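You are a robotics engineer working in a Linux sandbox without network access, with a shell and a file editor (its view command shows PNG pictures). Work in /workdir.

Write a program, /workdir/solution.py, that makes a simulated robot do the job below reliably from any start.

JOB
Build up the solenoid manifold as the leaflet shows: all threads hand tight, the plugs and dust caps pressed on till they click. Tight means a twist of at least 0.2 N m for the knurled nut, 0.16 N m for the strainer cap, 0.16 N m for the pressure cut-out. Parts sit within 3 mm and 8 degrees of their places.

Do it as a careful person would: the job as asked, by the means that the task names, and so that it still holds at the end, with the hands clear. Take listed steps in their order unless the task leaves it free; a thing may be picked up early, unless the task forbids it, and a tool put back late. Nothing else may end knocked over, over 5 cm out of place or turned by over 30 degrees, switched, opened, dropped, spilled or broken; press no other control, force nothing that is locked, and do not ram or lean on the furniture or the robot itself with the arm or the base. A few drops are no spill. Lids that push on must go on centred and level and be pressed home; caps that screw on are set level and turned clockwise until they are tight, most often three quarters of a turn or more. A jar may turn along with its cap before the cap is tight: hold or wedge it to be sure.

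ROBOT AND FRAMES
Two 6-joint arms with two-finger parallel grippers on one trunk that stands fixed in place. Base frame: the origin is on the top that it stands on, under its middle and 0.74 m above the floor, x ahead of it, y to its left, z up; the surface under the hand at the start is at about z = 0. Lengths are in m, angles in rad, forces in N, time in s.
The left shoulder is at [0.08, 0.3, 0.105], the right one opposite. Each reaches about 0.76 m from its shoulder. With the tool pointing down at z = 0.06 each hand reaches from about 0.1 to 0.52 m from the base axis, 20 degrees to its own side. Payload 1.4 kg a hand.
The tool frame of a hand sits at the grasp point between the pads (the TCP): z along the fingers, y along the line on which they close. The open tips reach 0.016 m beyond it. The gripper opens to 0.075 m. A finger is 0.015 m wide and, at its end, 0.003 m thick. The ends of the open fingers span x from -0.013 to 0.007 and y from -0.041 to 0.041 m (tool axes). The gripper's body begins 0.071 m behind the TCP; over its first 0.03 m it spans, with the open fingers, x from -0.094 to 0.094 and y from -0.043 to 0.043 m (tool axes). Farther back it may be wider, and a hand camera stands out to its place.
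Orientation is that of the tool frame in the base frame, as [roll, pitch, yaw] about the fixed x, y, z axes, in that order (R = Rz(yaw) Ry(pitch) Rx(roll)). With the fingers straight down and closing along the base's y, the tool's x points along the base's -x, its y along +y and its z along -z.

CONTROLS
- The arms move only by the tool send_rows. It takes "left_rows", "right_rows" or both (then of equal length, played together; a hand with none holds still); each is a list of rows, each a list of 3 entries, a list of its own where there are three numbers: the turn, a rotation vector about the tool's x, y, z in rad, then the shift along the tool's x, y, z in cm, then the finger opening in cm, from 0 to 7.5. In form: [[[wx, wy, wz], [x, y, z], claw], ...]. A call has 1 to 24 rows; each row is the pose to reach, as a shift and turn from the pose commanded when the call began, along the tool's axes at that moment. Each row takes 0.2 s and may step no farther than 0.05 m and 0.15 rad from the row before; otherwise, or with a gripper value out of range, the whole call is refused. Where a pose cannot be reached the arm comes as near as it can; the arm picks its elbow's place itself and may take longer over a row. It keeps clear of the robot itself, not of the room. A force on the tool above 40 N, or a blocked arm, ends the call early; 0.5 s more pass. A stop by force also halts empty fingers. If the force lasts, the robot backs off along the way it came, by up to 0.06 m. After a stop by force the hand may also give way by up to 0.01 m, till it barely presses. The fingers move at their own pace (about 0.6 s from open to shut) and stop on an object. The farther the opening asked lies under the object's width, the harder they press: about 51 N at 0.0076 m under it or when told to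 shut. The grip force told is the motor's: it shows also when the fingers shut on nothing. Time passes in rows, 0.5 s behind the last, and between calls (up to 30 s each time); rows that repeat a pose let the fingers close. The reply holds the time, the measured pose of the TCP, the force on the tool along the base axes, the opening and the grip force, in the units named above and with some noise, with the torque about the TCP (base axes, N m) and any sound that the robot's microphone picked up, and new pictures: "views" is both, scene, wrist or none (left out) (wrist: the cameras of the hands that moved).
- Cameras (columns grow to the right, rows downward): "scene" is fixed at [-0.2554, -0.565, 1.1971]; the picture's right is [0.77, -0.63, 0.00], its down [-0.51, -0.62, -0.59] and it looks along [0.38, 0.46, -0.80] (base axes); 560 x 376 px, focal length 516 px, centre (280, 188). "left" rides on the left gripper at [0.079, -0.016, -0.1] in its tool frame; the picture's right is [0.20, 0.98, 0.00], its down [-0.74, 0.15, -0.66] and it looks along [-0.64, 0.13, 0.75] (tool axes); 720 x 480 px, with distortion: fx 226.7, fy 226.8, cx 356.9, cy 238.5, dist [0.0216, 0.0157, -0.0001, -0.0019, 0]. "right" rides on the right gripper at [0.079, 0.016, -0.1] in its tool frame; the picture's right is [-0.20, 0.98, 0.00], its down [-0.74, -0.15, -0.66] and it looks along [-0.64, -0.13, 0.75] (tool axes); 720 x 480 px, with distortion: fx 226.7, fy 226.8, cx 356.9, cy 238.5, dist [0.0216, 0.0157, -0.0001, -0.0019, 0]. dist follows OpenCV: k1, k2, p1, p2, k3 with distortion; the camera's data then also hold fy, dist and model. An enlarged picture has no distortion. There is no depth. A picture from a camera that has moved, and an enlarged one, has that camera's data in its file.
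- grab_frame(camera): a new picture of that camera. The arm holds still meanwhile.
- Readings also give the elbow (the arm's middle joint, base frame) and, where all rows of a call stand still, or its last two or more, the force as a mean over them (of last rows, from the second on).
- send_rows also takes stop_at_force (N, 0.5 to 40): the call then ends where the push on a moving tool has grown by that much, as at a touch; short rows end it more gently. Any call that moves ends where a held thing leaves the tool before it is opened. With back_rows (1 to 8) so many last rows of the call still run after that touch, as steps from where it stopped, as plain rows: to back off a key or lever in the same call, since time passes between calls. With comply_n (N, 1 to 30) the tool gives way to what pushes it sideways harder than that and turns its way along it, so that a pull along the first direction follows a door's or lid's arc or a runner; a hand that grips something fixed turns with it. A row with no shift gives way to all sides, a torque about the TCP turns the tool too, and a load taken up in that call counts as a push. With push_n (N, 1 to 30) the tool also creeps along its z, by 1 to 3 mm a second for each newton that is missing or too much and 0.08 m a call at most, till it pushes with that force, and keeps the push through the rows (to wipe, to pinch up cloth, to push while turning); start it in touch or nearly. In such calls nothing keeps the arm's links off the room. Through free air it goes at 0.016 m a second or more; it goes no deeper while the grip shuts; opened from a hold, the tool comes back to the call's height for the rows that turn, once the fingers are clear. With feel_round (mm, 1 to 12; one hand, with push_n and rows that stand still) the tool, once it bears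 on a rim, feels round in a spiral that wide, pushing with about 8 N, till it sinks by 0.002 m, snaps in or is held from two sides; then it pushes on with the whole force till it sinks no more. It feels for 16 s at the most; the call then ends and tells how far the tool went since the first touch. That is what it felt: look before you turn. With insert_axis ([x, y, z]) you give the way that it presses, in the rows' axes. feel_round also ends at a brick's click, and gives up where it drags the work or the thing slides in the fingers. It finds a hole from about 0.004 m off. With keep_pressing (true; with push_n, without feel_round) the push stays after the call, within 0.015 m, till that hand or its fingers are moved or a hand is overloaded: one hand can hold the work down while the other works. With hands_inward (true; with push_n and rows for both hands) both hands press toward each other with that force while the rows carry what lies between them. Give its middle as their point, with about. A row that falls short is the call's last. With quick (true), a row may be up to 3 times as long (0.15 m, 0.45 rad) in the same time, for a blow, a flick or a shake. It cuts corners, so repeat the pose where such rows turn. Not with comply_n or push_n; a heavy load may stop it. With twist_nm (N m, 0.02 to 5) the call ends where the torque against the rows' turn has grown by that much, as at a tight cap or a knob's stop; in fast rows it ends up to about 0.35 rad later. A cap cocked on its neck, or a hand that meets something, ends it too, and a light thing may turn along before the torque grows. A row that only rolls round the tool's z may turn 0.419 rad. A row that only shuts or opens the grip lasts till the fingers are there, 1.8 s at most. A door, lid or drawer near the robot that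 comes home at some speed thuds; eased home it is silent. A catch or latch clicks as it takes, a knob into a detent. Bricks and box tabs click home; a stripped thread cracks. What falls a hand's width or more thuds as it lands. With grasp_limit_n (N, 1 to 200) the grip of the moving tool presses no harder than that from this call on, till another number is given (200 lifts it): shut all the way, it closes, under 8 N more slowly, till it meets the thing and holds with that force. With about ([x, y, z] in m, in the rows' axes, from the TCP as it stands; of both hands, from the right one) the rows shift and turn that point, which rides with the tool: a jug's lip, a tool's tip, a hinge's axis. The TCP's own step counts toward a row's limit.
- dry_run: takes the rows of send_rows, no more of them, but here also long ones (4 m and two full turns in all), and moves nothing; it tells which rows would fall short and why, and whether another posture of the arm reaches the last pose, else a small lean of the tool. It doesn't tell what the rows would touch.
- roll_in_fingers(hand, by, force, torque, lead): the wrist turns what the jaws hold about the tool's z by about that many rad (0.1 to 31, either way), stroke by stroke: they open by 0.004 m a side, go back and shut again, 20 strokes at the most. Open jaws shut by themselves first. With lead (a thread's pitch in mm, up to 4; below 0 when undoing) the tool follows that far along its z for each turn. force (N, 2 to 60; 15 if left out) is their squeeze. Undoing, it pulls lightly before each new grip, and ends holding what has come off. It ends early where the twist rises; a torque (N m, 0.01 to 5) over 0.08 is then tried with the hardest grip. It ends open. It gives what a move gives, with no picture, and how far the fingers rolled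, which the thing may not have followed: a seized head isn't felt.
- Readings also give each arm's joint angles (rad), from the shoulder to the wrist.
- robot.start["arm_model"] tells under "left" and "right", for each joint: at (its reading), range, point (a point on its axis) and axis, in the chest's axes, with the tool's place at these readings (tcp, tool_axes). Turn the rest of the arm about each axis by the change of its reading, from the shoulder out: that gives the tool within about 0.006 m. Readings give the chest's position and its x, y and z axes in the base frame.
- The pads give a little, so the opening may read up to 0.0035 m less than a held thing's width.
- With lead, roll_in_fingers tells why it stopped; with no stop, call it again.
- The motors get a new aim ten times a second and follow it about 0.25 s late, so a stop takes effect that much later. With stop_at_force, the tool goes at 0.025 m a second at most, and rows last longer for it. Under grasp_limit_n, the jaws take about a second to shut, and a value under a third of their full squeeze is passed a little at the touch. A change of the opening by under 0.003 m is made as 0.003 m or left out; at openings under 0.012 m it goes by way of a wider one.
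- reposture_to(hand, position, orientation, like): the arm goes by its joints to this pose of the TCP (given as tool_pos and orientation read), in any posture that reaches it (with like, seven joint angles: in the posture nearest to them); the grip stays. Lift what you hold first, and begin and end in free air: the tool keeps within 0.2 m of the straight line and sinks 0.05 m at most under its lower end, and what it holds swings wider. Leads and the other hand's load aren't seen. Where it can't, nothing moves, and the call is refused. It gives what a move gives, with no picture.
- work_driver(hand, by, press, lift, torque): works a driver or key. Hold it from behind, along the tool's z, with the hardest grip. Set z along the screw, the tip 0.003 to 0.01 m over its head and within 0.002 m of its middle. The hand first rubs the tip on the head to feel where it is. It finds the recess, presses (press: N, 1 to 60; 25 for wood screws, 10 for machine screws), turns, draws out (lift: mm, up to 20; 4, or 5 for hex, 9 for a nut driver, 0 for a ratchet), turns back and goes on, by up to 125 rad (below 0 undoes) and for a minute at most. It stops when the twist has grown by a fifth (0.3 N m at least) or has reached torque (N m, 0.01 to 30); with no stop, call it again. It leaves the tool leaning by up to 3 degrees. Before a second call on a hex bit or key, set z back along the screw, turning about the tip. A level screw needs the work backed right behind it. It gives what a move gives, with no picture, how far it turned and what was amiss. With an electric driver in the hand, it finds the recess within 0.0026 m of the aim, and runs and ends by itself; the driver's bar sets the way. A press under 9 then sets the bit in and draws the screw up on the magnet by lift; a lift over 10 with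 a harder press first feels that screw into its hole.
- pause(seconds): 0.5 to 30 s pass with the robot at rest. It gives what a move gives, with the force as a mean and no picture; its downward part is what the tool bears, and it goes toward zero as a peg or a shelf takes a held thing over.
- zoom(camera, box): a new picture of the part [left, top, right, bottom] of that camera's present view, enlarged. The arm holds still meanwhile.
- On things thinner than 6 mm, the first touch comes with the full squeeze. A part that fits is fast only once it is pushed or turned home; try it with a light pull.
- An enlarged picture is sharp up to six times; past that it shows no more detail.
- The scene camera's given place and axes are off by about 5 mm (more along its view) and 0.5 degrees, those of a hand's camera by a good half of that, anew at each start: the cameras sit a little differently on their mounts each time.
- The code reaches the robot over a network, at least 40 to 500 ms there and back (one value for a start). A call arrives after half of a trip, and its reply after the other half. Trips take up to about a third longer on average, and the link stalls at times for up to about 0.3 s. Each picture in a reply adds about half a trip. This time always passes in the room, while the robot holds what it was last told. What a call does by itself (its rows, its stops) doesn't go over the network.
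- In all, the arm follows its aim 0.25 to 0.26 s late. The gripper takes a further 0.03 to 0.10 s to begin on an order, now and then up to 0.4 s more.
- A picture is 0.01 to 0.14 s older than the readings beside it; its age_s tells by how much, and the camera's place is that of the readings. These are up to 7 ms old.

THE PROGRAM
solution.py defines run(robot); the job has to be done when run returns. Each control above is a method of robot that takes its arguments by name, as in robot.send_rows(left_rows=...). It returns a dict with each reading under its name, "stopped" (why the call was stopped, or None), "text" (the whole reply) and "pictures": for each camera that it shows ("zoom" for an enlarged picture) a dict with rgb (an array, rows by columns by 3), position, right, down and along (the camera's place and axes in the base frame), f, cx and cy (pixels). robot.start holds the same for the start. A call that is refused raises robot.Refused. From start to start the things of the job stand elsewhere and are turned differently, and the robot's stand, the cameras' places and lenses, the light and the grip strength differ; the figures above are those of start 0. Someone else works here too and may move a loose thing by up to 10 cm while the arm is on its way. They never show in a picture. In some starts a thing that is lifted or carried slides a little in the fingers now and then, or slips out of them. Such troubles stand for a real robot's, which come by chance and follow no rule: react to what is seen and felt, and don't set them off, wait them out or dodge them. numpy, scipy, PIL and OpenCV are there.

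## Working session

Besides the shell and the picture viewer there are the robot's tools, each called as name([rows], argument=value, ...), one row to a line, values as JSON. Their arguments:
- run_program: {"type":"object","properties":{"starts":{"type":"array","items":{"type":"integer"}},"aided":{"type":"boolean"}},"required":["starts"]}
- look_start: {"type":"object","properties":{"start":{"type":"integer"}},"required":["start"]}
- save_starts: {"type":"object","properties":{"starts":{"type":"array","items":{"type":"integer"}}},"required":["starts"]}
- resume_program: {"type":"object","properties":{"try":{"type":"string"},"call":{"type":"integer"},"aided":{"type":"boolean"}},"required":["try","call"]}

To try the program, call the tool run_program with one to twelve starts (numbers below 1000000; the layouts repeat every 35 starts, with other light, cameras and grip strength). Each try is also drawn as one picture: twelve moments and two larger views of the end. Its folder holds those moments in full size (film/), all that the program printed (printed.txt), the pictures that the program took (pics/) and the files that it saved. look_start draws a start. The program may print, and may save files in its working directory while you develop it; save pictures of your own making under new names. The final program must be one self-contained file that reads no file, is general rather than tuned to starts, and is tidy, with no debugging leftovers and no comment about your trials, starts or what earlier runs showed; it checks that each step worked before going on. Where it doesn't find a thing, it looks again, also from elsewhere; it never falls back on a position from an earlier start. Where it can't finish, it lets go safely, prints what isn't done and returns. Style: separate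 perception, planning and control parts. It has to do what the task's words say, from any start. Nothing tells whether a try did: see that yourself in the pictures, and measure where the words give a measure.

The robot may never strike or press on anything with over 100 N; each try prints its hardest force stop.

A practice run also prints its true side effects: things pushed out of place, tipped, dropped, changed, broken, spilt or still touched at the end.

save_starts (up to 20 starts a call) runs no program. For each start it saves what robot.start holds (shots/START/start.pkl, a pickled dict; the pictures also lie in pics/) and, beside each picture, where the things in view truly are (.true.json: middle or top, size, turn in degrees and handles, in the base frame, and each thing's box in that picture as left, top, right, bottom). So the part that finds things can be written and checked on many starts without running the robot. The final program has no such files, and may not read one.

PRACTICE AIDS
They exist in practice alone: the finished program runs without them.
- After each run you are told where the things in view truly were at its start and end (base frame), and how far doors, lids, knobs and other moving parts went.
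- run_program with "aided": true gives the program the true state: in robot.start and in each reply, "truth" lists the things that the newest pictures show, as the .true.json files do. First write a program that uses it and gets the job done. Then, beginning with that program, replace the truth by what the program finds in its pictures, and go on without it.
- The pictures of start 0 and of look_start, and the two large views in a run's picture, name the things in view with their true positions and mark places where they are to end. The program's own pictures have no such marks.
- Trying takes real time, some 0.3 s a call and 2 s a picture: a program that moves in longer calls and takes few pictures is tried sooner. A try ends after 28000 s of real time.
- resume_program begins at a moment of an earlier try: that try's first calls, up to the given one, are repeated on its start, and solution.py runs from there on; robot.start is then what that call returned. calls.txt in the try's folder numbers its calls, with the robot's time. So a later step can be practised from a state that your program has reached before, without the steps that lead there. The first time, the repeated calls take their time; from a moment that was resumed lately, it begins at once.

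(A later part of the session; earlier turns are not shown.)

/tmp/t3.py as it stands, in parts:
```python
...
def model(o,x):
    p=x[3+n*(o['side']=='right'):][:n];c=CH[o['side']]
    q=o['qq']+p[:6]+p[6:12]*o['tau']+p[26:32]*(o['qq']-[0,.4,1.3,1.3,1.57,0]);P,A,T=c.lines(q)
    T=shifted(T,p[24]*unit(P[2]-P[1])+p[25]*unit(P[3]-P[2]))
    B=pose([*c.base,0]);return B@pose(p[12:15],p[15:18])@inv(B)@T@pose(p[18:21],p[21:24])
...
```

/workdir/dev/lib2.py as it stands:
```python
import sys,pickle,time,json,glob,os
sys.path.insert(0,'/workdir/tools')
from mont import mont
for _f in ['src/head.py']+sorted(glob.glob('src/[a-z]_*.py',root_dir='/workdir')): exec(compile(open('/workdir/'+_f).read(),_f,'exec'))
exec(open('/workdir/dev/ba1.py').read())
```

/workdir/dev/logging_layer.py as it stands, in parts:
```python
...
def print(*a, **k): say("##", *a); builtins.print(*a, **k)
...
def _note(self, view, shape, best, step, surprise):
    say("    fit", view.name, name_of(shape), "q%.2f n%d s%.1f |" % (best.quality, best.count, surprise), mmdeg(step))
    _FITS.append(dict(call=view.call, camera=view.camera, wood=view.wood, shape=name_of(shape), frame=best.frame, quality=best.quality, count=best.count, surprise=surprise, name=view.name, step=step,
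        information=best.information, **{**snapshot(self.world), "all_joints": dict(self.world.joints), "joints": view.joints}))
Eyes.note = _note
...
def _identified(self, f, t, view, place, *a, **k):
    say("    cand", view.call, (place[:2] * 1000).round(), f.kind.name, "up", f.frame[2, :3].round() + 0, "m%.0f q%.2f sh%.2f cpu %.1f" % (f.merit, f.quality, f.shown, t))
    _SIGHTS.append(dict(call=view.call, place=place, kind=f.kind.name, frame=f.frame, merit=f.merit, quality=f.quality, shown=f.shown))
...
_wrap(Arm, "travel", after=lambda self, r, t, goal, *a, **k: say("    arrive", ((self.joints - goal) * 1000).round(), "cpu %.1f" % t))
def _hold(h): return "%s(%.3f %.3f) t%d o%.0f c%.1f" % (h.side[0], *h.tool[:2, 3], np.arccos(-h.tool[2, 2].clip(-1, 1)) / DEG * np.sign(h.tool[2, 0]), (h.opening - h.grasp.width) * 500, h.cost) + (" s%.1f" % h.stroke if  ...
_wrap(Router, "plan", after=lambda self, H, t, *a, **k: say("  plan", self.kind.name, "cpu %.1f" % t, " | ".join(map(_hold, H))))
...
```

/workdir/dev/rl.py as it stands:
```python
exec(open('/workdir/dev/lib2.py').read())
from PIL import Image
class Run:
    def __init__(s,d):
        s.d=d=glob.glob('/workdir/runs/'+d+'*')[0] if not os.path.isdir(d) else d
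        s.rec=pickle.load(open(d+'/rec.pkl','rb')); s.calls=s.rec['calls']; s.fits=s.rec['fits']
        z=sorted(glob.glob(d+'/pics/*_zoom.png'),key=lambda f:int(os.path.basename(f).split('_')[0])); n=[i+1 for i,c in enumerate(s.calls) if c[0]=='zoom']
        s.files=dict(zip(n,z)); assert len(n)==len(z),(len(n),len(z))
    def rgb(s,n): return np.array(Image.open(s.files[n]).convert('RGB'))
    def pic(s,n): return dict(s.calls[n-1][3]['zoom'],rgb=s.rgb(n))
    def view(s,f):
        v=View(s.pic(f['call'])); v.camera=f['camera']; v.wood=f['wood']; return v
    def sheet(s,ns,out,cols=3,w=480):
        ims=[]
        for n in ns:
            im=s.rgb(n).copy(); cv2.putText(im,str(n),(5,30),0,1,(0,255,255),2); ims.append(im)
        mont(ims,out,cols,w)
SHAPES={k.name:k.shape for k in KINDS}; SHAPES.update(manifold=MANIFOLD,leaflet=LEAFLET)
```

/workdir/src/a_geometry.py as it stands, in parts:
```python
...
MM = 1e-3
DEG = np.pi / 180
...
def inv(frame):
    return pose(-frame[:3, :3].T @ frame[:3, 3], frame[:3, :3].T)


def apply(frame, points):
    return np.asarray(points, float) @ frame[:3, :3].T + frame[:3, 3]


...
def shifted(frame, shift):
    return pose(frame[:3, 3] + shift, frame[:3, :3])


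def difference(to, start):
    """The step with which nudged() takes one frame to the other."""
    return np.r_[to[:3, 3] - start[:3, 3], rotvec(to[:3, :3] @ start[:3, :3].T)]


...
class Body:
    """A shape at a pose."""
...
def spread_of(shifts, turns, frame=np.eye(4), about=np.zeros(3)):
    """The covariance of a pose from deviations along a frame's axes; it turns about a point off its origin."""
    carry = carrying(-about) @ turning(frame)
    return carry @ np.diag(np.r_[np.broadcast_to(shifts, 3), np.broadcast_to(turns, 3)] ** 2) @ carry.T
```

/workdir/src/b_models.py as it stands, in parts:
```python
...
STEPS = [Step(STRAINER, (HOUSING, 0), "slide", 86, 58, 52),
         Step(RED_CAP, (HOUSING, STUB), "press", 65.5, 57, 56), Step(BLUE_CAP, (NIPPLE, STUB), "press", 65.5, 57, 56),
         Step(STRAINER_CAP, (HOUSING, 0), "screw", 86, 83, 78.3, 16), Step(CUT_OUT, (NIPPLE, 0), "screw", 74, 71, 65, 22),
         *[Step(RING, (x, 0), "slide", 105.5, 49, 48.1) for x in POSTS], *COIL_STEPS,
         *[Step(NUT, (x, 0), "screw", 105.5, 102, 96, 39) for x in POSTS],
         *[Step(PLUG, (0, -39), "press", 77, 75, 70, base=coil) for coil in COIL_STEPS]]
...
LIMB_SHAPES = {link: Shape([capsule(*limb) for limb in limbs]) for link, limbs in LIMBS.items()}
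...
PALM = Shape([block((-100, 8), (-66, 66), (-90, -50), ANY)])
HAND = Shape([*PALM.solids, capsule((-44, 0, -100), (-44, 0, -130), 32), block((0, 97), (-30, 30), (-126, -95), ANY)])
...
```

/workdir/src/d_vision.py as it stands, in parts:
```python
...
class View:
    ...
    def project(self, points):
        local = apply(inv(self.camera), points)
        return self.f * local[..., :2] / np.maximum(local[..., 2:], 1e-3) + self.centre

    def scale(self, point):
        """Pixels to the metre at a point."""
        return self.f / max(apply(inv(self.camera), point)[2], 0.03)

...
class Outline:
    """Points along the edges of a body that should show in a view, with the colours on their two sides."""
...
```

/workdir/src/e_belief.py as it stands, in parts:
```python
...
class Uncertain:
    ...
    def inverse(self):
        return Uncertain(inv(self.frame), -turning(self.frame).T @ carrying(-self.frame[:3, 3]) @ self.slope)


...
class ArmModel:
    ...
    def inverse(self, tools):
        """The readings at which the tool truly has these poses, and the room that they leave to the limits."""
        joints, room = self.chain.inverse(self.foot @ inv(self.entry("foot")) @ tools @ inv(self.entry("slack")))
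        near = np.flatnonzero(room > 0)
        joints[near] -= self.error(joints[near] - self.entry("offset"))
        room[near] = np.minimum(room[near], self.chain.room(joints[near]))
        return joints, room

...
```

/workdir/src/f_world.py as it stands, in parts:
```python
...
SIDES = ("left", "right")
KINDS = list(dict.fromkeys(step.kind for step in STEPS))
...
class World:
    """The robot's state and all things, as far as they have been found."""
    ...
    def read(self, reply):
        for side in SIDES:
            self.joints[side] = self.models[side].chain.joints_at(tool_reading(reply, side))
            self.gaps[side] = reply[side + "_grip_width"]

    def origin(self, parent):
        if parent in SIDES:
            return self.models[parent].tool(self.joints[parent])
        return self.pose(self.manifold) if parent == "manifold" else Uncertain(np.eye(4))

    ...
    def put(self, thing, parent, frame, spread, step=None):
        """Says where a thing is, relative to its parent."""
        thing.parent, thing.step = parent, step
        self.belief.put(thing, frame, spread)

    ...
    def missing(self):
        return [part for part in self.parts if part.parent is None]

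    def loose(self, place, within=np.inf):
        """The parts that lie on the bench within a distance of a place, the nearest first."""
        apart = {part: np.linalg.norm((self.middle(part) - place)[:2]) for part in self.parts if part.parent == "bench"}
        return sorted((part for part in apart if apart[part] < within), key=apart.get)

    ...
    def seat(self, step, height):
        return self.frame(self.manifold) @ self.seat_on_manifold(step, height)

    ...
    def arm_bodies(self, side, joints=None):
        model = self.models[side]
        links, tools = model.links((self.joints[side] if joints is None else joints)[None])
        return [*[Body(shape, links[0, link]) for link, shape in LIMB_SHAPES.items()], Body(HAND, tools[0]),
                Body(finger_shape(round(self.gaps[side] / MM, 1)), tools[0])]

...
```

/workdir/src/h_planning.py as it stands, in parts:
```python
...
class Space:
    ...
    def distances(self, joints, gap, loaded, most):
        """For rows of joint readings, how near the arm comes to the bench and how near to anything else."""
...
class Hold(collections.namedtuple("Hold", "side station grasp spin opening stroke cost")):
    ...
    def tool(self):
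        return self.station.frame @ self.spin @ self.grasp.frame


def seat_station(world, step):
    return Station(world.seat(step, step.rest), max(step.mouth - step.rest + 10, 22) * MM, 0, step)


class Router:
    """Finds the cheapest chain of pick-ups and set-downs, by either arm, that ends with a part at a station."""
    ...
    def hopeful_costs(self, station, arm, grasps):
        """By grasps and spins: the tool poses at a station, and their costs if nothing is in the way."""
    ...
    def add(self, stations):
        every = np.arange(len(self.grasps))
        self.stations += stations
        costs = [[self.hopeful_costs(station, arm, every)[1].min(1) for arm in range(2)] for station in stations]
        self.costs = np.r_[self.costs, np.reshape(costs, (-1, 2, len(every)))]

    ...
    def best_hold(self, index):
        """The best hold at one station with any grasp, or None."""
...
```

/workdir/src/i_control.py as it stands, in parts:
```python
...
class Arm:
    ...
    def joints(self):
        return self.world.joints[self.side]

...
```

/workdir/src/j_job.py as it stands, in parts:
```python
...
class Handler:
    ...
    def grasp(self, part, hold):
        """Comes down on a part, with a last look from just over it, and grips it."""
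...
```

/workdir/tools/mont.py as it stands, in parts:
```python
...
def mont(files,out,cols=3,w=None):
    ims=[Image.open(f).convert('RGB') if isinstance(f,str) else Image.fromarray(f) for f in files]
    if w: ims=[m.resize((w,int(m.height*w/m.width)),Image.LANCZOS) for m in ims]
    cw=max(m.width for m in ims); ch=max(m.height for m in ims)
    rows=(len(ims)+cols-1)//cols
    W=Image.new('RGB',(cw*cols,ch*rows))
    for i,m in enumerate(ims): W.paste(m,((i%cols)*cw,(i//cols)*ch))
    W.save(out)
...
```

```bash
cd /workdir && cat > dev/surv_eval.py <<'E'
exec(open('/workdir/dev/rl.py').read())
MAN=pickle.load(open('/workdir/dev/manifolds.pkl','rb'))
NAME={'red dust cap':'dust cap','blue dust cap':'dust cap','blue coil':'valve coil','green coil':'valve coil','red coil':'valve coil'}
KB={k.name:k for k in KINDS}
def truths(R):
    out={}
    for n,t in [(0,R.rec['start'].get('truth'))]+[(i+1,c[2].get('truth')) for i,c in enumerate(R.calls)]:
        if not t: continue
        for e in (t['things'] if isinstance(t,dict) else t):
            if 'centre' in e: out.setdefault((e['name'],tuple(e['centre'])),dict(e,first=n))['last']=n
    return list(out.values())
if __name__=='__main__':
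  for d in sys.argv[1:]:
    R=Run(d); S=pickle.load(open(R.d+'/stages.pkl','rb')); T=truths(R); st=int(d.split('start')[1].strip('/'))
    line=[]
    for stage in ('prepared','inspected'):
        errs=[];bad=[]
        for name,parent,f in S[stage]['things']:
            if name=='manifold': dm=difference(f,MAN[st%35]); continue
            if name=='leaflet': continue
            k=KB[name]; c=apply(f,k.hull.middle)
            C=[t for t in T if t['name']==NAME.get(name,name)]
            t=min(C,key=lambda t:np.linalg.norm(t['centre']-c)); e=(c-t['centre'])/MM
            tilt=np.arccos(f[2,2].clip(-1,1))/DEG
            errs.append(np.linalg.norm(e))
            if np.linalg.norm(e)>3.5 or abs(tilt-t['tilt'])>3: bad.append('%s %s e%s tilt %.0f/%s'%(name,(c/MM).round(),e.round(1),tilt,t['tilt']))
        print(st,stage,'n',len(errs),'leaflet',any(t[0]=='leaflet' for t in S[stage]['things']),'man',(dm[:2]/MM).round(1),round(dm[5]/DEG,2),'med %.1f'%np.median(errs),' ;; '.join(bad))
E
python3 dev/surv_eval.py 021_start0 $(for i in $(seq 1 12); do echo runs/022_start$i; done)
```

```text
0 prepared n 17 leaflet True man [-8.2  5.6] 0.26 med 1.4 blue dust cap [ -10. -107.    8.] e[-467.6 -202.     0. ] tilt 0/0
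0 inspected n 17 leaflet True man [-9.   5.7] 0.28 med 2.5 blue dust cap [ -12. -108.    8.] e[-470.3 -203.     0. ] tilt 0/0 ;; strainer cap [271. 644.  14.] e[-4.2  1.7 -0.5] tilt 0/0 ;; pressure cut-out [ 220. -300.   13.] e[-6.5  0.2  0.4] tilt 90/90 ;; red coil [452. 276.  18.] e[ 0.9  3.6 -2.1] tilt 0/0 ;; coil plug [176. -91.  13.] e[-5.3  0.6 -0.5] tilt 90/90
1 prepared n 17 leaflet True man [-0.8  3.1] 0.26 med 2.2 red dust cap [ 396. -187.    8.] e[-4.4 -0.5 -0. ] tilt 0/0 ;; blue dust cap [546. 420.  11.] e[146.1 606.8   3. ] tilt 90/0 ;; green coil [137. 561.  20.] e[-5.3  2.7  0. ] tilt 0/0 ;; knurled nut [ 496. -203.    8.] e[-7.3  0.5  0. ] tilt 0/0 ;; knurled nut [ 367. -404.    8.] e[-9.5 -3.1  0. ] tilt 0/0
1 inspected n 15 leaflet True man [-1.8  3. ] 0.22 med 3.3 red dust cap [ 396. -188.    8.] e[-3.5 -0.8 -0.1] tilt 0/0 ;; strainer cap [420. 407.  13.] e[-2.6  3.2 -0.5] tilt 0/0 ;; seal ring [374. 488.   4.] e[-2.3  4.2  0. ] tilt 0/0 ;; blue coil [573. 511.  20.] e[-2.   3.7 -0.1] tilt 0/0 ;; green coil [138. 562.  20.] e[-4.4  4.3  0. ] tilt 0/0 ;; knurled nut [ 180. -143.    8.] e[ 2.  -3.2  0. ] tilt 0/0 ;; knurled nut [ 369. -403.    8.] e[-6.8 -1.5  0.1] tilt 0/0
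2 prepared n 17 leaflet True man [12.   1.3] 0.51 med 2.5 mesh strainer [608. 565.  24.] e[-2.8 -2.3 -0. ] tilt 0/0 ;; blue dust cap [157. -25.   8.] e[-433.3  102.9    0. ] tilt 0/0 ;; seal ring [555. 514.   4.] e[-3.  -3.1 -0. ] tilt 0/0 ;; red coil [196. 367.  20.] e[-3.7 -1.3 -0. ] tilt 0/0
2 inspected n 17 leaflet True man [11.3  1.2] 0.49 med 3.1 mesh strainer [611. 572.  24.] e[ 0.   4.5 -0. ] tilt 0/0 ;; blue dust cap [156. -28.   8.] e[-434.4   99.7   -0. ] tilt 0/0 ;; seal ring [555. 518.   4.] e[-3.2  1.5 -0. ] tilt 0/0 ;; seal ring [226. 611.   4.] e[-7.   1.1 -0. ] tilt 0/0 ;; seal ring [322. 585.   4.] e[-6.   0.3 -0. ] tilt 0/0 ;; green coil [144. 526.  20.] e[-6.1  0.7 -0. ] tilt 0/0 ;; knurled nut [403. -72.   8.] e[-4.   2.1  0. ] tilt 0/0
3 prepared n 17 leaflet True man [ 4.  -0.3] 0.12 med 4.9 mesh strainer [120. 552.  24.] e[-0.7  4.9  0. ] tilt 0/0 ;; red dust cap [ 53. -81.   8.] e[-1.8  5.8 -0. ] tilt 0/0 ;; blue dust cap [ 140. -151.    8.] e[-3.5  5.7  0. ] tilt 0/0 ;; strainer cap [201. 268.  14.] e[-1.9  4.7 -0.5] tilt 0/0 ;; pressure cut-out [213. -49.  13.] e[-2.4  6.4  0.4] tilt 90/90 ;; seal ring [315. 602.   4.] e[-0.3  3.8  0. ] tilt 0/0 ;; seal ring [273. 466.   4.] e[-1.   4.5  0. ] tilt 0/0 ;; seal ring [219.  99.  13.] e[ -55.3 -362.     8.9] tilt 89/0 ;; blue coil [201. 475.  20.] e[-0.9  4.8 -0. ] tilt 0/0 ;; red coil [357. 690.  20.] e[0.5 3.7 0. ] tilt 0/0 ;; knurled nut [ 282. -283.    8.] e[-4.8  6.1  0. ] tilt 0/0 ;; knurled nut [192. 196.   8.] e[-1.9  4.3  0.1] tilt 0/0 ;; knurled nut [ 344. -175.    8.] e[-1.3 -3.4  0. ] tilt 0/0 ;; coil plug [ 150. -191.   12.] e[-3.9  6.3 -0.5] tilt 90/90 ;; coil plug [363. -92.  12.] e[-3.7  3.9 -0.5] tilt 90/90 ;; coil plug [225. 127.  12.] e[-2.1  3.9 -0.5] tilt 90/90
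3 inspected n 16 leaflet True man [ 3.5 -1.3] 0.11 med 6.6 mesh strainer [118. 552.  24.] e[-3.3  5.5  0. ] tilt 0/0 ;; red dust cap [ 49. -82.   8.] e[-6.5  5.   0. ] tilt 0/0 ;; blue dust cap [ 138. -152.    8.] e[-4.5  4.6  0.1] tilt 0/0 ;; strainer cap [200. 266.  13.] e[-2.6  3.3 -0.5] tilt 0/0 ;; pressure cut-out [209. -51.  13.] e[-5.6  4.5  0.4] tilt 90/90 ;; seal ring [311. 604.   4.] e[-3.7  6.1  0. ] tilt 0/0 ;; seal ring [272. 465.   4.] e[-1.9  3.9 -0. ] tilt 0/0 ;; blue coil [200. 476.  20.] e[-1.9  6.4 -0. ] tilt 0/0 ;; green coil [390. 551.  20.] e[-2.9  4.2 -0. ] tilt 0/0 ;; red coil [351. 692.  20.] e[-4.7  6.  -0. ] tilt 0/0 ;; knurled nut [ 279. -291.    8.] e[-8.1 -2.1  0. ] tilt 0/0 ;; knurled nut [191. 196.   8.] e[-2.7  4.   0.1] tilt 0/0 ;; knurled nut [ 338. -165.   14.] e[-6.8  6.6  5.7] tilt 90/0 ;; coil plug [ 149. -192.   12.] e[-4.8  4.8 -0.5] tilt 90/90 ;; coil plug [363. -94.  12.] e[-4.4  2.2 -0.6] tilt 90/90 ;; coil plug [225. 127.  12.] e[-2.5  4.4 -0.5] tilt 90/90
4 prepared n 17 leaflet True man [ 0.4 11.4] 0.33 med 3.4 red dust cap [269. 202.   8.] e[ 3.5 -1.4 -0. ] tilt 0/0 ;; blue dust cap [467. 225.   8.] e[201.6  22.2  -0. ] tilt 0/0 ;; seal ring [423. 589.   4.] e[ 3.2 -2.3 -0. ] tilt 0/0 ;; seal ring [494. 525.   4.] e[ 2.9 -2.2 -0. ] tilt 0/0 ;; blue coil [262. 749.  20.] e[-0.7  7.9 -0. ] tilt 0/0 ;; green coil [434. 685.  20.] e[ 3.4 -2.1 -0. ] tilt 0/0 ;; coil plug [181. 311.  13.] e[ 3.6 -0.9 -0.5] tilt 90/90 ;; coil plug [170. -53.  13.] e[ 3.6 -0.9 -0.5] tilt 90/90
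4 inspected n 17 leaflet True man [-0.4 11.9] 0.38 med 2.6 blue dust cap [466. 228.   8.] e[201.1  24.7  -0. ] tilt 0/0 ;; seal ring [495. 527.   4.] e[ 4.3  0.2 -0. ] tilt 0/0 ;; knurled nut [ 563. -109.    8.] e[-4.3 -5.4  0. ] tilt 0/0
5 prepared n 17 leaflet True man [ 25.7 -10. ] -0.55 med 10.9 mesh strainer [110. 584.  24.] e[  6.1 -10.2   0. ] tilt 0/0 ;; red dust cap [108. 122.   8.] e[ 4.3 -6.8  0. ] tilt 0/0 ;; blue dust cap [227.  27.   8.] e[ 123.2 -102.1    0. ] tilt 0/0 ;; strainer cap [419. 507.  14.] e[ 7.1 -9.  -0.5] tilt 0/0 ;; pressure cut-out [284. 224.  13.] e[ 5.6 -7.5  0.4] tilt 90/90 ;; seal ring [342. 494.   4.] e[ 6.5 -8.8  0. ] tilt 0/0 ;; seal ring [508. 473.   4.] e[ 7.1 -9.2  0. ] tilt 0/0 ;; seal ring [326. 588.   4.] e[ 7.9 -8.8  0. ] tilt 0/0 ;; blue coil [270. 519.  20.] e[ 7.4 -8.  -0. ] tilt 0/0 ;; green coil [406. 620.  20.] e[ 8.3 -8.9 -0. ] tilt 0/0 ;; red coil [330. 680.  20.] e[ 8.7 -7.6 -0. ] tilt 0/0 ;; knurled nut [374. -32.   8.] e[ 4.5 -7.9  0. ] tilt 0/0 ;; knurled nut [ 86. -71.   8.] e[ 3.2 -6.8  0. ] tilt 0/0 ;; knurled nut [ 252. -223.    8.] e[ 0.6 -8.8  0. ] tilt 0/0 ;; coil plug [206. 194.  12.] e[ 5.1 -7.4 -0.5] tilt 90/90 ;; coil plug [ 415. -145.   12.] e[ 2.4 -8.5 -0.5] tilt 90/90 ;; coil plug [ 341. -157.   13.] e[ 2.  -8.4 -0.5] tilt 90/90
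5 inspected n 17 leaflet True man [ 25.  -10.1] -0.5 med 8.6 mesh strainer [112. 585.  24.] e[ 8.  -8.7  0. ] tilt 0/0 ;; red dust cap [110. 123.   8.] e[ 5.7 -6.4 -0. ] tilt 0/0 ;; blue dust cap [229.  29.   8.] e[ 124.6 -100.1   -0. ] tilt 0/0 ;; strainer cap [418. 507.  13.] e[ 5.8 -8.8 -0.5] tilt 0/0 ;; pressure cut-out [283. 225.  13.] e[ 4.8 -6.9  0.4] tilt 90/90 ;; seal ring [342. 494.   4.] e[ 5.5 -8.9  0. ] tilt 0/0 ;; seal ring [506. 475.   4.] e[ 4.8 -6.8  0.1] tilt 0/0 ;; seal ring [324. 589.   4.] e[ 6.3 -8.4  0. ] tilt 0/0 ;; blue coil [270. 519.  20.] e[ 6.8 -8.2  0. ] tilt 0/0 ;; green coil [405. 619.  20.] e[ 7.1 -9.7 -0.1] tilt 0/0 ;; red coil [325. 681.  20.] e[ 4.2 -7.4 -0. ] tilt 0/0 ;; knurled nut [371. -29.   8.] e[ 1.  -4.8  0. ] tilt 0/0 ;; knurled nut [ 88. -66.   8.] e[ 5.2 -2.4  0.1] tilt 0/0 ;; coil plug [205. 196.  12.] e[ 4.1 -5.3 -0.5] tilt 90/90 ;; coil plug [ 415. -144.   12.] e[ 1.8 -8.2 -0.5] tilt 90/90 ;; coil plug [ 340. -158.   12.] e[ 1.1 -8.8 -0.5] tilt 90/90
6 prepared n 17 leaflet True man [0.2 5.4] 0.13 med 5.5 red dust cap [ 556. -521.    8.] e[-5.1 -4.8 -0. ] tilt 0/0 ;; blue dust cap [ 453. -523.    8.] e[-107.9   -6.8   -0. ] tilt 0/0 ;; seal ring [278. 162.   4.] e[-7.  -4.6 -0. ] tilt 0/0 ;; seal ring [198. 207.   4.] e[-5.6 -4.   0. ] tilt 0/0 ;; knurled nut [ 268. -420.    8.] e[-4.  -1.5  0. ] tilt 0/0 ;; knurled nut [ 421. -461.    8.] e[-4.7 -3.1  0. ] tilt 0/0 ;; knurled nut [ 164. -410.    8.] e[-4.  -9.8  0. ] tilt 0/0 ;; coil plug [ 263. -558.   12.] e[-5.2 -1.7 -0.5] tilt 90/90 ;; coil plug [ 514. -453.   13.] e[-4.8 -4.3 -0.5] tilt 90/90 ;; coil plug [ 388. -698.   12.] e[-6.9 -3.1 -0.5] tilt 90/90
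6 inspected n 17 leaflet True man [-1.1  4.2] 0.14 med 7.4 mesh strainer [ 229. -138.   24.] e[-3.  -2.5  0. ] tilt 0/0 ;; red dust cap [ 554. -522.    8.] e[-6.9 -6.3 -0.1] tilt 0/0 ;; blue dust cap [ 450. -524.    8.] e[-110.6   -8.4   -0. ] tilt 0/0 ;; strainer cap [162. 114.  14.] e[-5.6 -5.3 -0.5] tilt 0/0 ;; pressure cut-out [ 256. -295.   13.] e[-5.  -4.8  0.4] tilt 90/90 ;; seal ring [ 56. 140.   4.] e[-5.6 -4.5  0. ] tilt 0/0 ;; seal ring [280. 162.   4.] e[-5.1 -5.3 -0. ] tilt 0/0 ;; seal ring [199. 206.   4.] e[-5.4 -4.7  0.1] tilt 0/0 ;; blue coil [307.  75.  20.] e[-3.8 -5.   0. ] tilt 0/0 ;; green coil [ 168. -185.   20.] e[-5.2 -4.1 -0.1] tilt 0/0 ;; red coil [179. -18.  20.] e[-5.1 -4.  -0. ] tilt 0/0 ;; knurled nut [ 265. -423.    8.] e[-6.7 -4.9  0.1] tilt 0/0 ;; knurled nut [ 419. -463.    8.] e[-7.3 -4.9  0.1] tilt 0/0 ;; knurled nut [ 162. -405.    8.] e[-5.7 -4.7  0.1] tilt 0/0 ;; coil plug [ 261. -563.   12.] e[-7.  -7.  -0.5] tilt 90/90 ;; coil plug [ 512. -455.   12.] e[-6.7 -5.7 -0.5] tilt 90/90 ;; coil plug [ 388. -702.   13.] e[-7.5 -7.  -0.5] tilt 90/90
7 prepared n 17 leaflet True man [ 7.1 -8. ] 0.07 med 3.2 mesh strainer [ 77. 167.  10.] e[-151.7   57.3  -13.8] tilt 90/0 ;; blue dust cap [ 227. -544.    8.] e[-1.2  3.6  0. ] tilt 0/0 ;; pressure cut-out [ 426. -428.   13.] e[-3.1  2.3  0.4] tilt 90/90 ;; red coil [229. 214.  20.] e[-4.9 -0.7 -0. ] tilt 0/0 ;; knurled nut [ 509. -524.    8.] e[-2.2  3.3  0. ] tilt 0/0 ;; knurled nut [ 146. -282.    8.] e[-0.3  3.5  0. ] tilt 0/0 ;; knurled nut [ 289. -519.    8.] e[-1.5  3.2  0. ] tilt 0/0 ;; coil plug [ 282. -442.   12.] e[-2.8  2.9 -0.5] tilt 90/90
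7 inspected n 17 leaflet True man [ 5.8 -8.2] 0.13 med 4.5 mesh strainer [ 335. -517.   11.] e[ 106.2 -627.3  -12.5] tilt 85/0 ;; red dust cap [ 232. -229.    8.] e[-3.5 -0.6  0. ] tilt 0/0 ;; blue dust cap [ 226. -545.    8.] e[-2.5  3.3 -0.1] tilt 0/0 ;; strainer cap [109. 202.  14.] e[-1.2  4.8 -0.5] tilt 0/0 ;; pressure cut-out [ 423. -428.   13.] e[-5.5  1.6  0.3] tilt 90/90 ;; green coil [219. 315.  20.] e[-4.8 -0.7 -0. ] tilt 0/0 ;; red coil [233. 221.  20.] e[-0.6  5.9 -0. ] tilt 0/0 ;; knurled nut [ 147. -279.    8.] e[1.2 6.7 0. ] tilt 0/0 ;; knurled nut [ 287. -519.    8.] e[-3.6  2.6  0.1] tilt 0/0 ;; coil plug [ 449. -260.   12.] e[-4.5 -0.5 -0.5] tilt 90/90 ;; coil plug [ 227. -337.   12.] e[-4.5  1.  -0.5] tilt 90/90 ;; coil plug [ 282. -442.   12.] e[-2.8  2.7 -0.5] tilt 90/90
8 prepared n 17 leaflet True man [0.5 7.3] 0.17 med 4.2 red dust cap [ 450. -282.    8.] e[ 2.2 -3.2 -0. ] tilt 0/0 ;; blue dust cap [ 267. -355.    8.] e[ 1.3 -5.4 -0. ] tilt 0/0 ;; pressure cut-out [ 238. -223.   13.] e[ 1.1 -5.2  0.4] tilt 90/90 ;; seal ring [202. 100.   4.] e[-2.6 -2.7  0. ] tilt 0/0 ;; seal ring [308. 323.   4.] e[-5.1 -1.2  0. ] tilt 0/0 ;; red coil [304. 181.  20.] e[-3.1 -2.9 -0. ] tilt 0/0 ;; knurled nut [ 223. -452.    8.] e[ 2.3 -6.4  0. ] tilt 0/0 ;; knurled nut [ 594. -378.    8.] e[ 2.6 -4.   0. ] tilt 0/0 ;; coil plug [ 458. -511.   13.] e[ 3.7 -5.9 -0.5] tilt 90/90 ;; coil plug [ 280. -300.   13.] e[ 1.7 -4.4 -0.5] tilt 90/90 ;; coil plug [ 399. -261.   18.] e[-3.1 -0.5 -3. ] tilt 0/68
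8 inspected n 17 leaflet True man [-1.   7.3] 0.15 med 3.9 blue dust cap [ 265. -354.    8.] e[-0.6 -4.5  0. ] tilt 0/0 ;; strainer cap [432. 285.  13.] e[-3.4 -1.5 -0.6] tilt 180/0 ;; pressure cut-out [ 237. -223.   13.] e[ 0.4 -5.4  0.4] tilt 90/90 ;; seal ring [202. 101.   4.] e[-2.7 -2.4  0. ] tilt 0/0 ;; seal ring [124. 155.   4.] e[-1.8 -3.8  0. ] tilt 0/0 ;; red coil [303. 182.  20.] e[-3.6 -1.6 -0.1] tilt 0/0 ;; knurled nut [235. -69.   8.] e[-4.   0.8  0.1] tilt 0/0 ;; knurled nut [ 219. -449.    8.] e[-1.9 -3.1  0.1] tilt 0/0 ;; knurled nut [ 584. -376.    8.] e[-7.5 -2.4  0. ] tilt 0/0 ;; coil plug [ 452. -511.   12.] e[-1.8 -6.2 -0.6] tilt 90/90 ;; coil plug [ 278. -301.   11.] e[ 0.3 -4.6 -2. ] tilt 89/90 ;; coil plug [ 396. -268.   13.] e[-6.2 -7.3 -7.8] tilt 68/68
9 prepared n 17 leaflet True man [ 2.6 -4.7] -0.22 med 1.6 blue dust cap [ 298. -215.    8.] e[  76.8 -195.8   -0. ] tilt 0/0 ;; green coil [292. 252.  20.] e[-3.5  1.3 -0.1] tilt 0/0 ;; coil plug [ 374. -242.   13.] e[ 5.9 -3.9 -8.5] tilt 90/90
9 inspected n 17 leaflet True man [ 1.6 -4.6] -0.21 med 2.7 blue dust cap [ 293. -215.    8.] e[  71.8 -196.1   -0. ] tilt 0/0 ;; pressure cut-out [ 259. -308.   13.] e[-4.   2.9  0.4] tilt 90/90 ;; knurled nut [ 326. -412.    8.] e[-6.8  2.5  0. ] tilt 0/0 ;; knurled nut [ 370. -515.    8.] e[-8.6  0.2  0.1] tilt 0/0 ;; knurled nut [ 623. -337.    8.] e[-7.5 -3.8  0. ] tilt 0/0
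10 prepared n 17 leaflet True man [ 1.6 10.3] 0.41 med 1.8 blue dust cap [ 559. -360.    8.] e[-50.   68.1   0. ] tilt 0/0 ;; strainer cap [234. -17.  13.] e[-1.7 -1.5 -0.5] tilt 180/0 ;; knurled nut [ 169. -215.    8.] e[ 5.3 -9.3  0. ] tilt 0/0 ;; knurled nut [ 238. -221.    8.] e[ 3.7 -8.8  0. ] tilt 0/0
10 inspected n 16 leaflet True man [1.1 9.6] 0.28 med 2.7 blue dust cap [ 561. -364.    8.] e[-48.2  64.5  -0. ] tilt 0/0 ;; strainer cap [234. -18.  13.] e[-2.3 -1.9 -0.5] tilt 180/0 ;; knurled nut [ 476. -417.    8.] e[-5.3 -2.7  0.1] tilt 0/0 ;; coil plug [ 298. -196.   12.] e[-3.  -2.  -0.5] tilt 90/90
11 prepared n 17 leaflet True man [7.  5.8] -0.56 med 3.3 mesh strainer [635. 520.  24.] e[-3.4  2.7  0. ] tilt 0/0 ;; blue dust cap [205.  -9.   8.] e[ -8.4 130.3   0. ] tilt 0/0 ;; strainer cap [455. 700.  14.] e[-4.7  0.9 -0.5] tilt 0/0 ;; seal ring [539. 542.   4.] e[-4.1  1.7 -0. ] tilt 0/0 ;; green coil [332. 679.  20.] e[-2.   3.6  0. ] tilt 0/0
11 inspected n 17 leaflet True man [6.1 5. ] -0.53 med 4.5 mesh strainer [633. 524.  24.] e[-4.9  6.8  0. ] tilt 0/0 ;; blue dust cap [203.  -9.   8.] e[-10.  130.3  -0. ] tilt 0/0 ;; strainer cap [452. 705.  13.] e[-8.4  5.9 -0.5] tilt 0/0 ;; pressure cut-out [490. 230.  11.] e[-0.9  4.4 -1.8] tilt 89/90 ;; seal ring [539. 547.   4.] e[-4.2  7.1  0. ] tilt 0/0 ;; seal ring [547. 393.   4.] e[-1.9  4.8 -0. ] tilt 0/0 ;; green coil [327. 681.  20.] e[-7.4  5.7 -0. ] tilt 0/0 ;; red coil [328. 485.  20.] e[-3.4  4.2 -0. ] tilt 0/0 ;; knurled nut [ 362. -230.    8.] e[-4.4  1.2  0. ] tilt 0/0 ;; coil plug [458.  41.   9.] e[-1.   1.  -3.6] tilt 90/90
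12 prepared n 17 leaflet True man [-1.2  4.1] 0.1 med 4.9 mesh strainer [ 234. -303.   10.] e[ -261.  -1037.6   -13.8] tilt 90/0 ;; red dust cap [249. 173.   8.] e[-1.7  3.2  0. ] tilt 0/0 ;; strainer cap [236. 444.  14.] e[-3.2  3.6 -0.5] tilt 0/0 ;; pressure cut-out [ 158. -152.   13.] e[0.3 3.5 0.4] tilt 90/90 ;; seal ring [431. 686.   4.] e[-4.5  4.7 -0. ] tilt 0/0 ;; seal ring [532. 636.   4.] e[-4.7  4.9 -0. ] tilt 0/0 ;; seal ring [333. 720.   4.] e[-3.  11.1  0. ] tilt 0/0 ;; blue coil [326. 623.  20.] e[-4.2  4.6 -0. ] tilt 0/0 ;; green coil [554. 527.  20.] e[-4.3  5.6 -0. ] tilt 0/0 ;; red coil [130. 495.  20.] e[-4.3  6.8 -0. ] tilt 0/0 ;; knurled nut [ 491. -111.    8.] e[0.8 4.4 0. ] tilt 0/0 ;; knurled nut [431. -43.   8.] e[0.5 3.7 0. ] tilt 0/0 ;; knurled nut [334. 317.   8.] e[-2.3  4.6  0. ] tilt 0/0 ;; coil plug [191. 261.  13.] e[-2.2  3.  -0.5] tilt 90/90 ;; coil plug [462.  68.  13.] e[-1.6  3.8 -0.5] tilt 90/90
12 inspected n 16 leaflet True man [-1.2  4.1] 0.11 med 8.4 red dust cap [247. 176.   8.] e[-4.2  6.  -0. ] tilt 0/0 ;; blue dust cap [215. -62.   8.] e[-2.1  5.6 -0. ] tilt 0/0 ;; strainer cap [233. 447.  14.] e[-6.2  6.8 -0.5] tilt 0/0 ;; pressure cut-out [ 158. -148.   13.] e[-0.3  7.4  0.4] tilt 90/90 ;; seal ring [427. 691.   4.] e[-8.6  9.6 -0. ] tilt 0/0 ;; seal ring [528. 641.   4.] e[-8.7  9.8 -0. ] tilt 0/0 ;; seal ring [326. 718.   4.] e[-9.7  9.2  0. ] tilt 0/0 ;; blue coil [323. 626.  20.] e[-7.3  7.9  0. ] tilt 0/0 ;; green coil [553. 527.  20.] e[-5.5  6.5 -0. ] tilt 0/0 ;; red coil [128. 493.  20.] e[-5.9  5.4 -0. ] tilt 0/0 ;; knurled nut [ 484. -104.    8.] e[-5.9 11.5  0. ] tilt 0/0 ;; knurled nut [426. -38.   8.] e[-4.2  8.9  0. ] tilt 0/0 ;; knurled nut [329. 316.   8.] e[-6.9  4.   0. ] tilt 0/0 ;; coil plug [187. 264.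  12.] e[-6.   5.6 -0.5] tilt 90/90 ;; coil plug [461.  70.   9.] e[-3.2  6.1 -3.9] tilt 90/90 ;; coil plug [171.  31.  12.] e[-2.7  6.6 -0.5] tilt 90/90
```

```bash
cd /workdir && for i in $(seq 1 12); do grep -H -E "TROUBLE|plan .* cpu [0-9.]+ *$|presence .* -0\.[2-9]" runs/022_start$i/log.txt | cut -c10-170; done
```

```text
start1/log.txt:!! TROUBLE the blue dust cap is not where it was < inspect < _survey < run < <module> < _run_code < _run_module_as_main
start1/log.txt:!! TROUBLE the knurled nut is not where it was < inspect < _survey < run < <module> < _run_code < _run_module_as_main
start2/log.txt:  plan seal ring cpu 0.4 
start3/log.txt:  plan seal ring cpu 1.0 
start3/log.txt:  plan seal ring cpu 0.9 
start3/log.txt:!! TROUBLE the seal ring is not where it was < inspect < _survey < run < <module> < _run_code < _run_module_as_main
start4/log.txt:  plan seal ring cpu 0.9 
start5/log.txt:  plan seal ring cpu 1.0 
start6/log.txt:  plan seal ring cpu 1.1 
start7/log.txt:!! TROUBLE the mesh strainer is not where it was < inspect < _survey < run < <module> < _run_code < _run_module_as_main
start7/log.txt:  plan knurled nut cpu 1.1 
start7/log.txt:  plan coil plug cpu 1.9 
start8/log.txt:  plan coil plug cpu 1.8 
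start9/log.txt:  plan coil plug cpu 1.9 
start10/log.txt:  plan strainer cap cpu 0.6 
start10/log.txt:!! TROUBLE the blue coil is not where it was < inspect < _survey < run < <module> < _run_code < _run_module_as_main
start11/log.txt:  plan seal ring cpu 1.2 
start11/log.txt:  plan seal ring cpu 0.9 
start11/log.txt:  plan seal ring cpu 0.4 
start12/log.txt:!! TROUBLE the mesh strainer is not where it was < inspect < _survey < run < <module> < _run_code < _run_module_as_main
start12/log.txt:  plan seal ring cpu 0.4 
start12/log.txt:  plan seal ring cpu 0.5 
start12/log.txt:  plan seal ring cpu 0.8 
start12/log.txt:  plan coil plug cpu 1.8 
```

```bash
cd /workdir && cat > dev/mk.py <<'E'
exec(open('/workdir/dev/rl.py').read())
KB={k.name:k for k in KINDS}
def world_from(R,snap):
    w=World(R.rec['start'])
    w.joints.update(snap.get('all_joints') or snap['joints']); w.gaps.update(snap['gaps'])
    for k,v in snap['values'].items(): w.belief.values[k]=v.copy()
    w.belief.covariance*=0.003
    tiny=spread_of(1*MM,0.5*DEG)
    for name,parent,f in snap['things']:
        t=w.manifold if name=='manifold' else w.leaflet if name=='leaflet' else next(p for p in w.missing() if p.kind.name==name)
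        w.put(t,parent,inv(w.origin(parent).frame)@f,tiny)
        if parent in SIDES: t.grasp_width=t.kind.grasps[0].width
        if parent=='manifold' and t.kind:
            t.step=min((s for s in STEPS if s.kind is t.kind),key=lambda s:np.linalg.norm(w.seat(s,s.seat)[:3,3]-f[:3,3]))
    return w
def view_from(R,snap,w=None):
    w=w or world_from(R,snap); v=R.view(snap); v.name=snap['name']
    v.robot=[b for side in SIDES for b in w.arm_bodies(side) if side!=v.name or b.shape not in (HAND,LIMB_SHAPES[4])]
    if v.name in SIDES: v.robot.append(Body(PALM,w.origin(v.name).frame))
    return w,v
def snap_at(R,call): return next(s for s in R.rec['snaps'] if s['call']==call)
def hold_s(h): return "%s(%.3f %.3f) t%d o%.0f c%.1f" % (h.side[0], *h.tool[:2, 3], np.arccos(-h.tool[2, 2].clip(-1, 1)) / DEG * np.sign(h.tool[2, 0]), (h.opening - h.grasp.width) * 500, h.cost) + (" s%.1f" % h.stroke if h.stroke else "")
E
cat > /tmp/p1.py <<'E'
exec(open('/workdir/dev/mk.py').read())
for d in ['021_start0','022_start11','022_start12']:
    R=Run(d); w=world_from(R,R.rec['end'])
    for step in STEPS[5:8]:
        part=[p for p in w.loose(w.seat(step,0)[:3,3]) if p.kind is step.kind][0]
        r=Router(w,part); r.add([seat_station(w,step)])
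        print(d,step.place,(w.seat(step,0)[:2,3]).round(3),'hopeful',r.costs.min(2).round(1).tolist(),'best',[h and hold_s(h) for h in (r.best_hold(0),r.best_hold(1))])
        st=r.stations[1]
        for arm in range(2):
          for g in np.argsort(r.costs[1,arm])[:3]:
            tools,costs=(v[0] for v in r.hopeful_costs(st,arm,[g])); sp=r.spaces[arm]; out=[]
            for s in np.argsort(costs)[:24]:
                if np.isinf(costs[s]): break
                j=sp.model.inverse(np.array([shifted(tools[s],h*Z) for h in np.linspace(0,st.lift,5)]))[0]
                out.append('%d:%.1f/%.1f'%(s*15,sp.distances(j[:1],20*MM,False,0.012)[1][0]/MM,sp.distances(j,31*MM,False,0.012)[1].min()/MM))
            if step is STEPS[5] and out: print('   ',arm,g,' '.join(sorted(out,key=lambda x:-float(x.split('/')[1]))[:8]))
E
python3 /tmp/p1.py
```

```text
021_start0 (-72, 0) [0.338 0.239] hopeful [[1.0, 1.2], [0.3, 5.3]] best ['l(0.223 0.169) t0 o9 c1.3', 'l(0.335 0.239) t-14 o4 c2.4']
    0 17 90:-3.1/2.2 330:0.7/-2.0 0:2.5/-2.4 180:2.5/-2.4 75:-3.1/-2.8 105:-3.1/-2.8 345:-0.4/-2.8 195:2.4/-2.8
    0 16 90:-0.5/2.9 75:-1.1/-2.2 105:-1.1/-2.2 0:1.8/-2.4 180:1.8/-2.4 60:-2.6/-3.0 120:-2.6/-3.0 330:1.6/-3.2
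    0 18 90:-3.1/2.3 210:1.7/-0.8 195:1.7/-2.1 0:1.7/-2.4 180:1.7/-2.5 105:-4.0/-2.9 75:-4.0/-2.9 120:-3.5/-4.0
    1 12 135:-1.3/0.3 150:-1.3/-0.5 165:-1.3/-0.7 180:-10.8/-10.8
    1 11 120:-1.7/0.9 135:-1.7/0.5 165:-7.2/-7.2 150:-7.8/-7.8 180:-10.6/-10.6 195:-20.0/-20.0
    1 10 135:-2.1/0.7 120:-2.1/0.6 150:-9.1/-9.1 210:-11.4/-11.4 165:-12.5/-12.5 180:-18.3/-18.3 195:-20.0/-20.0
021_start0 (0, 0) [0.33  0.167] hopeful [[1.0, 1.2], [0.3, 2.5]] best ['l(0.223 0.169) t0 o9 c1.3', 'l(0.327 0.168) t-14 o4 c2.4']
021_start0 (72, 0) [0.322 0.096] hopeful [[1.0, 1.2], [0.4, 1.1]] best ['l(0.223 0.169) t0 o9 c1.3', 'l(0.322 0.096) t0 o4 c2.4']
022_start11 (-72, 0) [0.383 0.288] hopeful [[1.0, 1.2], [0.3, 9.2]] best ['l(0.292 0.128) t0 o9 c1.4', 'l(0.380 0.288) t-15 o4 c2.4']
    0 17 90:-3.1/2.2 210:2.5/-2.0 180:2.5/-2.4 0:2.5/-2.5 105:-3.1/-2.8 75:-3.1/-2.8 195:2.5/-2.8 345:-0.3/-2.9
    0 16 90:-0.5/2.9 105:-1.1/-2.2 75:-1.1/-2.2 180:1.8/-2.4 0:1.8/-2.5 60:-2.7/-2.9 120:-2.6/-3.0 210:1.7/-3.2
    0 18 210:1.7/-0.8 195:1.7/-2.1 180:1.7/-2.4 0:1.7/-2.5 150:-4.7/-4.2 165:-0.5/-4.3 45:-3.9/-4.3 345:-8.7/-5.0
    1 10 135:-2.1/0.7 150:-9.1/-9.1 165:-12.5/-12.5 180:-18.3/-18.3
022_start11 (0, 0) [0.373 0.217] hopeful [[1.0, 1.2], [0.3, 5.3]] best ['l(0.292 0.128) t0 o9 c1.4', 'l(0.370 0.217) t-15 o4 c2.4']
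022_start11 (72, 0) [0.363 0.145] hopeful [[1.0, 1.2], [0.4, 2.6]] best ['l(0.292 0.128) t0 o9 c1.4', 'l(0.360 0.146) t-15 o4 c2.4']
022_start12 (-72, 0) [0.407 0.343] hopeful [[inf, inf], [0.4, inf]] best [None, 'l(0.404 0.344) t-14 o4 c2.4']
    0 16 90:-0.5/2.9 225:1.8/-1.5 105:-1.1/-2.2 75:-1.1/-2.2 180:1.8/-2.4 0:1.8/-2.4 120:-2.6/-3.0 60:-2.6/-3.0
    0 17 90:-3.1/2.2 225:2.5/0.1 210:2.5/-2.0 180:2.5/-2.4 0:2.5/-2.4 195:2.5/-2.8 105:-3.1/-2.8 75:-3.1/-2.8
    0 18 225:1.7/1.8 210:1.7/-0.8 195:1.7/-2.1 180:1.7/-2.4 0:1.7/-2.5 45:-3.8/-4.3 165:-0.5/-4.3 15:-8.6/-5.0
022_start12 (0, 0) [0.393 0.272] hopeful [[inf, inf], [0.4, 9.2]] best [None, 'l(0.390 0.273) t-14 o4 c2.4']
022_start12 (72, 0) [0.38  0.202] hopeful [[inf, inf], [0.4, 5.3]] best [None, 'l(0.376 0.202) t-14 o4 c2.4']
```

```bash
cd /workdir && sed -n 1,60p dev/ba1.py | grep -n "^def" ; cat tools/mont.py; cat > /tmp/p2.py <<'E'
exec(open('/workdir/dev/mk.py').read())
cases=[(1,'blue dust cap',(546,420)),(1,'knurled nut',(496,-203)),(3,'seal ring',(219,99)),(3,'knurled nut',(338,-165)),(7,'mesh strainer',(77,167)),(7,'mesh strainer',(335,-517)),(7,'mesh strainer',(229,110)),(8,'strainer cap',(432,285)),(10,'strainer cap',(234,-17)),(12,'mesh strainer',(234,-303)),(12,'mesh strainer',(495,735)),(9,'coil plug',(374,-242)),(8,'coil plug',(399,-261))]
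ims=[]
for st,name,xy in cases:
    R=Run('runs/022_start%d'%st)
    for s in R.rec['sights']:
        if np.linalg.norm(s['frame'][:2,3]/MM-xy)<30:
            sn=snap_at(R,s['call']); v=R.view(sn); k=KB[s['kind']]
            print(st,s['call'],sn['name'],s['kind'],s['frame'][2,:3].round()+0,'m%.0f q%.2f sh%.2f'%(s['merit'],s['quality'],s['shown']),[ 'q%.2f'%f['quality'] for f in R.fits if f['call']==s['call'] and f['shape']==s['kind']])
            c=apply(s['frame'],k.hull.middle); p=v.project(c); h=int(0.04*v.scale(c))
            im=cv2.getRectSubPix(v.rgb,(2*h,2*h),tuple(map(float,p))); im=cv2.resize(im,(240,240),interpolation=cv2.INTER_CUBIC)
            o=Outline(v,Body(k.shape,s['frame']),[])
            for q in o.pixels[::2]: cv2.circle(im,tuple(((q-p)*120/h+120).round().astype(int)),0,(0,255,255),-1)
            cv2.putText(im,'%d/%d %s'%(st,s['call'],s['kind'][:9]),(2,14),0,0.5,(255,0,255),1); ims.append(im)
mont(ims,'/tmp/a.png',6,240)
E
python3 /tmp/p2.py
```

```text
2:def tool_pose(r,s): return pose(r[s+'_tool_pos'],Rotation.from_euler('xyz',r[s+'_orientation']).as_matrix())
3:def show(p): return 'dict('+', '.join('%s=%.2f'%kv for kv in p.items())+')'
5:def overlay(view,bodies,scale=1.0,others=(),box=None,gain=1):
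13:def bundle(obs,build,params,psig,frames,sched=(8,6,4,3,3,3),verbose=True):
import sys
from PIL import Image
def mont(files,out,cols=3,w=None):
    ims=[Image.open(f).convert('RGB') if isinstance(f,str) else Image.fromarray(f) for f in files]
    if w: ims=[m.resize((w,int(m.height*w/m.width)),Image.LANCZOS) for m in ims]
    cw=max(m.width for m in ims); ch=max(m.height for m in ims)
    rows=(len(ims)+cols-1)//cols
    W=Image.new('RGB',(cw*cols,ch*rows))
    for i,m in enumerate(ims): W.paste(m,((i%cols)*cw,(i//cols)*ch))
    W.save(out)
if __name__=='__main__':
    mont(sys.argv[4:],sys.argv[1],int(sys.argv[2]),int(sys.argv[3]) or None)
1 74 right blue dust cap [1. 0. 0.] m414 q0.72 sh1.00 ['q0.40']
1 58 right knurled nut [0. 0. 1.] m693 q0.90 sh1.00 ['q0.71']
1 112 right knurled nut [0. 0. 1.] m3 q0.56 sh1.00 []
3 51 left coil plug [1. 0. 0.] m973 q0.93 sh1.00 ['q0.64']
3 86 right seal ring [1. 0. 0.] m72 q0.79 sh1.00 ['q0.68']
3 130 left coil plug [1. 0. 0.] m925 q0.93 sh1.00 ['q0.73']
3 45 scene knurled nut [0. 0. 1.] m60 q0.77 sh0.28 []
3 80 right knurled nut [0. 0. 1.] m607 q0.93 sh1.00 ['q0.72']
3 92 right strainer cap [ 0.  0. -1.] m-42 q0.70 sh1.00 []
3 123 left knurled nut [1. 0. 0.] m487 q0.93 sh1.00 ['q0.35']
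7 28 scene mesh strainer [1. 0. 0.] m332 q0.83 sh0.77 ['q0.39']
7 42 scene knurled nut [1. 0. 0.] m-4 q0.19 sh0.05 []
7 49 scene knurled nut [1. 0. 0.] m-64 q0.36 sh1.00 []
7 107 right mesh strainer [1. 0. 0.] m74 q0.79 sh0.99 ['q0.49']
7 107 right mesh strainer [1. 0. 0.] m57 q0.77 sh0.97 ['q0.49']
7 60 right mesh strainer [0. 0. 1.] m221 q0.90 sh0.81 []
8 36 scene strainer cap [0. 0. 1.] m545 q0.96 sh0.51 ['q0.98']
8 103 left strainer cap [ 0.  0. -1.] m546 q0.96 sh1.00 ['q0.50']
10 45 scene strainer cap [ 0.  0. -1.] m144 q0.86 sh1.00 ['q0.59']
10 70 right strainer cap [ 0.  0. -1.] m169 q0.97 sh1.00 []
10 81 right strainer cap [ 0.  0. -1.] m290 q0.86 sh1.00 ['q0.56']
12 54 scene mesh strainer [1. 0. 0.] m511 q0.90 sh0.81 ['q0.34']
12 32 scene mesh strainer [0. 0. 1.] m283 q0.95 sh1.00 []
12 62 left mesh strainer [0. 0. 1.] m253 q0.94 sh1.00 []
12 84 left mesh strainer [0. 0. 1.] m88 q0.97 sh0.49 []
9 44 scene coil plug [1. 0. 0.] m601 q0.89 sh1.00 ['q0.73']
9 116 right coil plug [1. 0. 0.] m460 q0.92 sh1.00 ['q0.61']
8 45 scene coil plug [ 0. -1.  0.] m525 q0.84 sh0.99 ['q0.26']
8 60 scene coil plug [1. 0. 0.] m527 q0.82 sh1.00 ['q0.19']
8 80 right coil plug [0. 0. 1.] m513 q0.87 sh1.00 ['q0.45']
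8 131 right coil plug [1. 0. 0.] m572 q0.81 sh1.00 ['q0.46']
```

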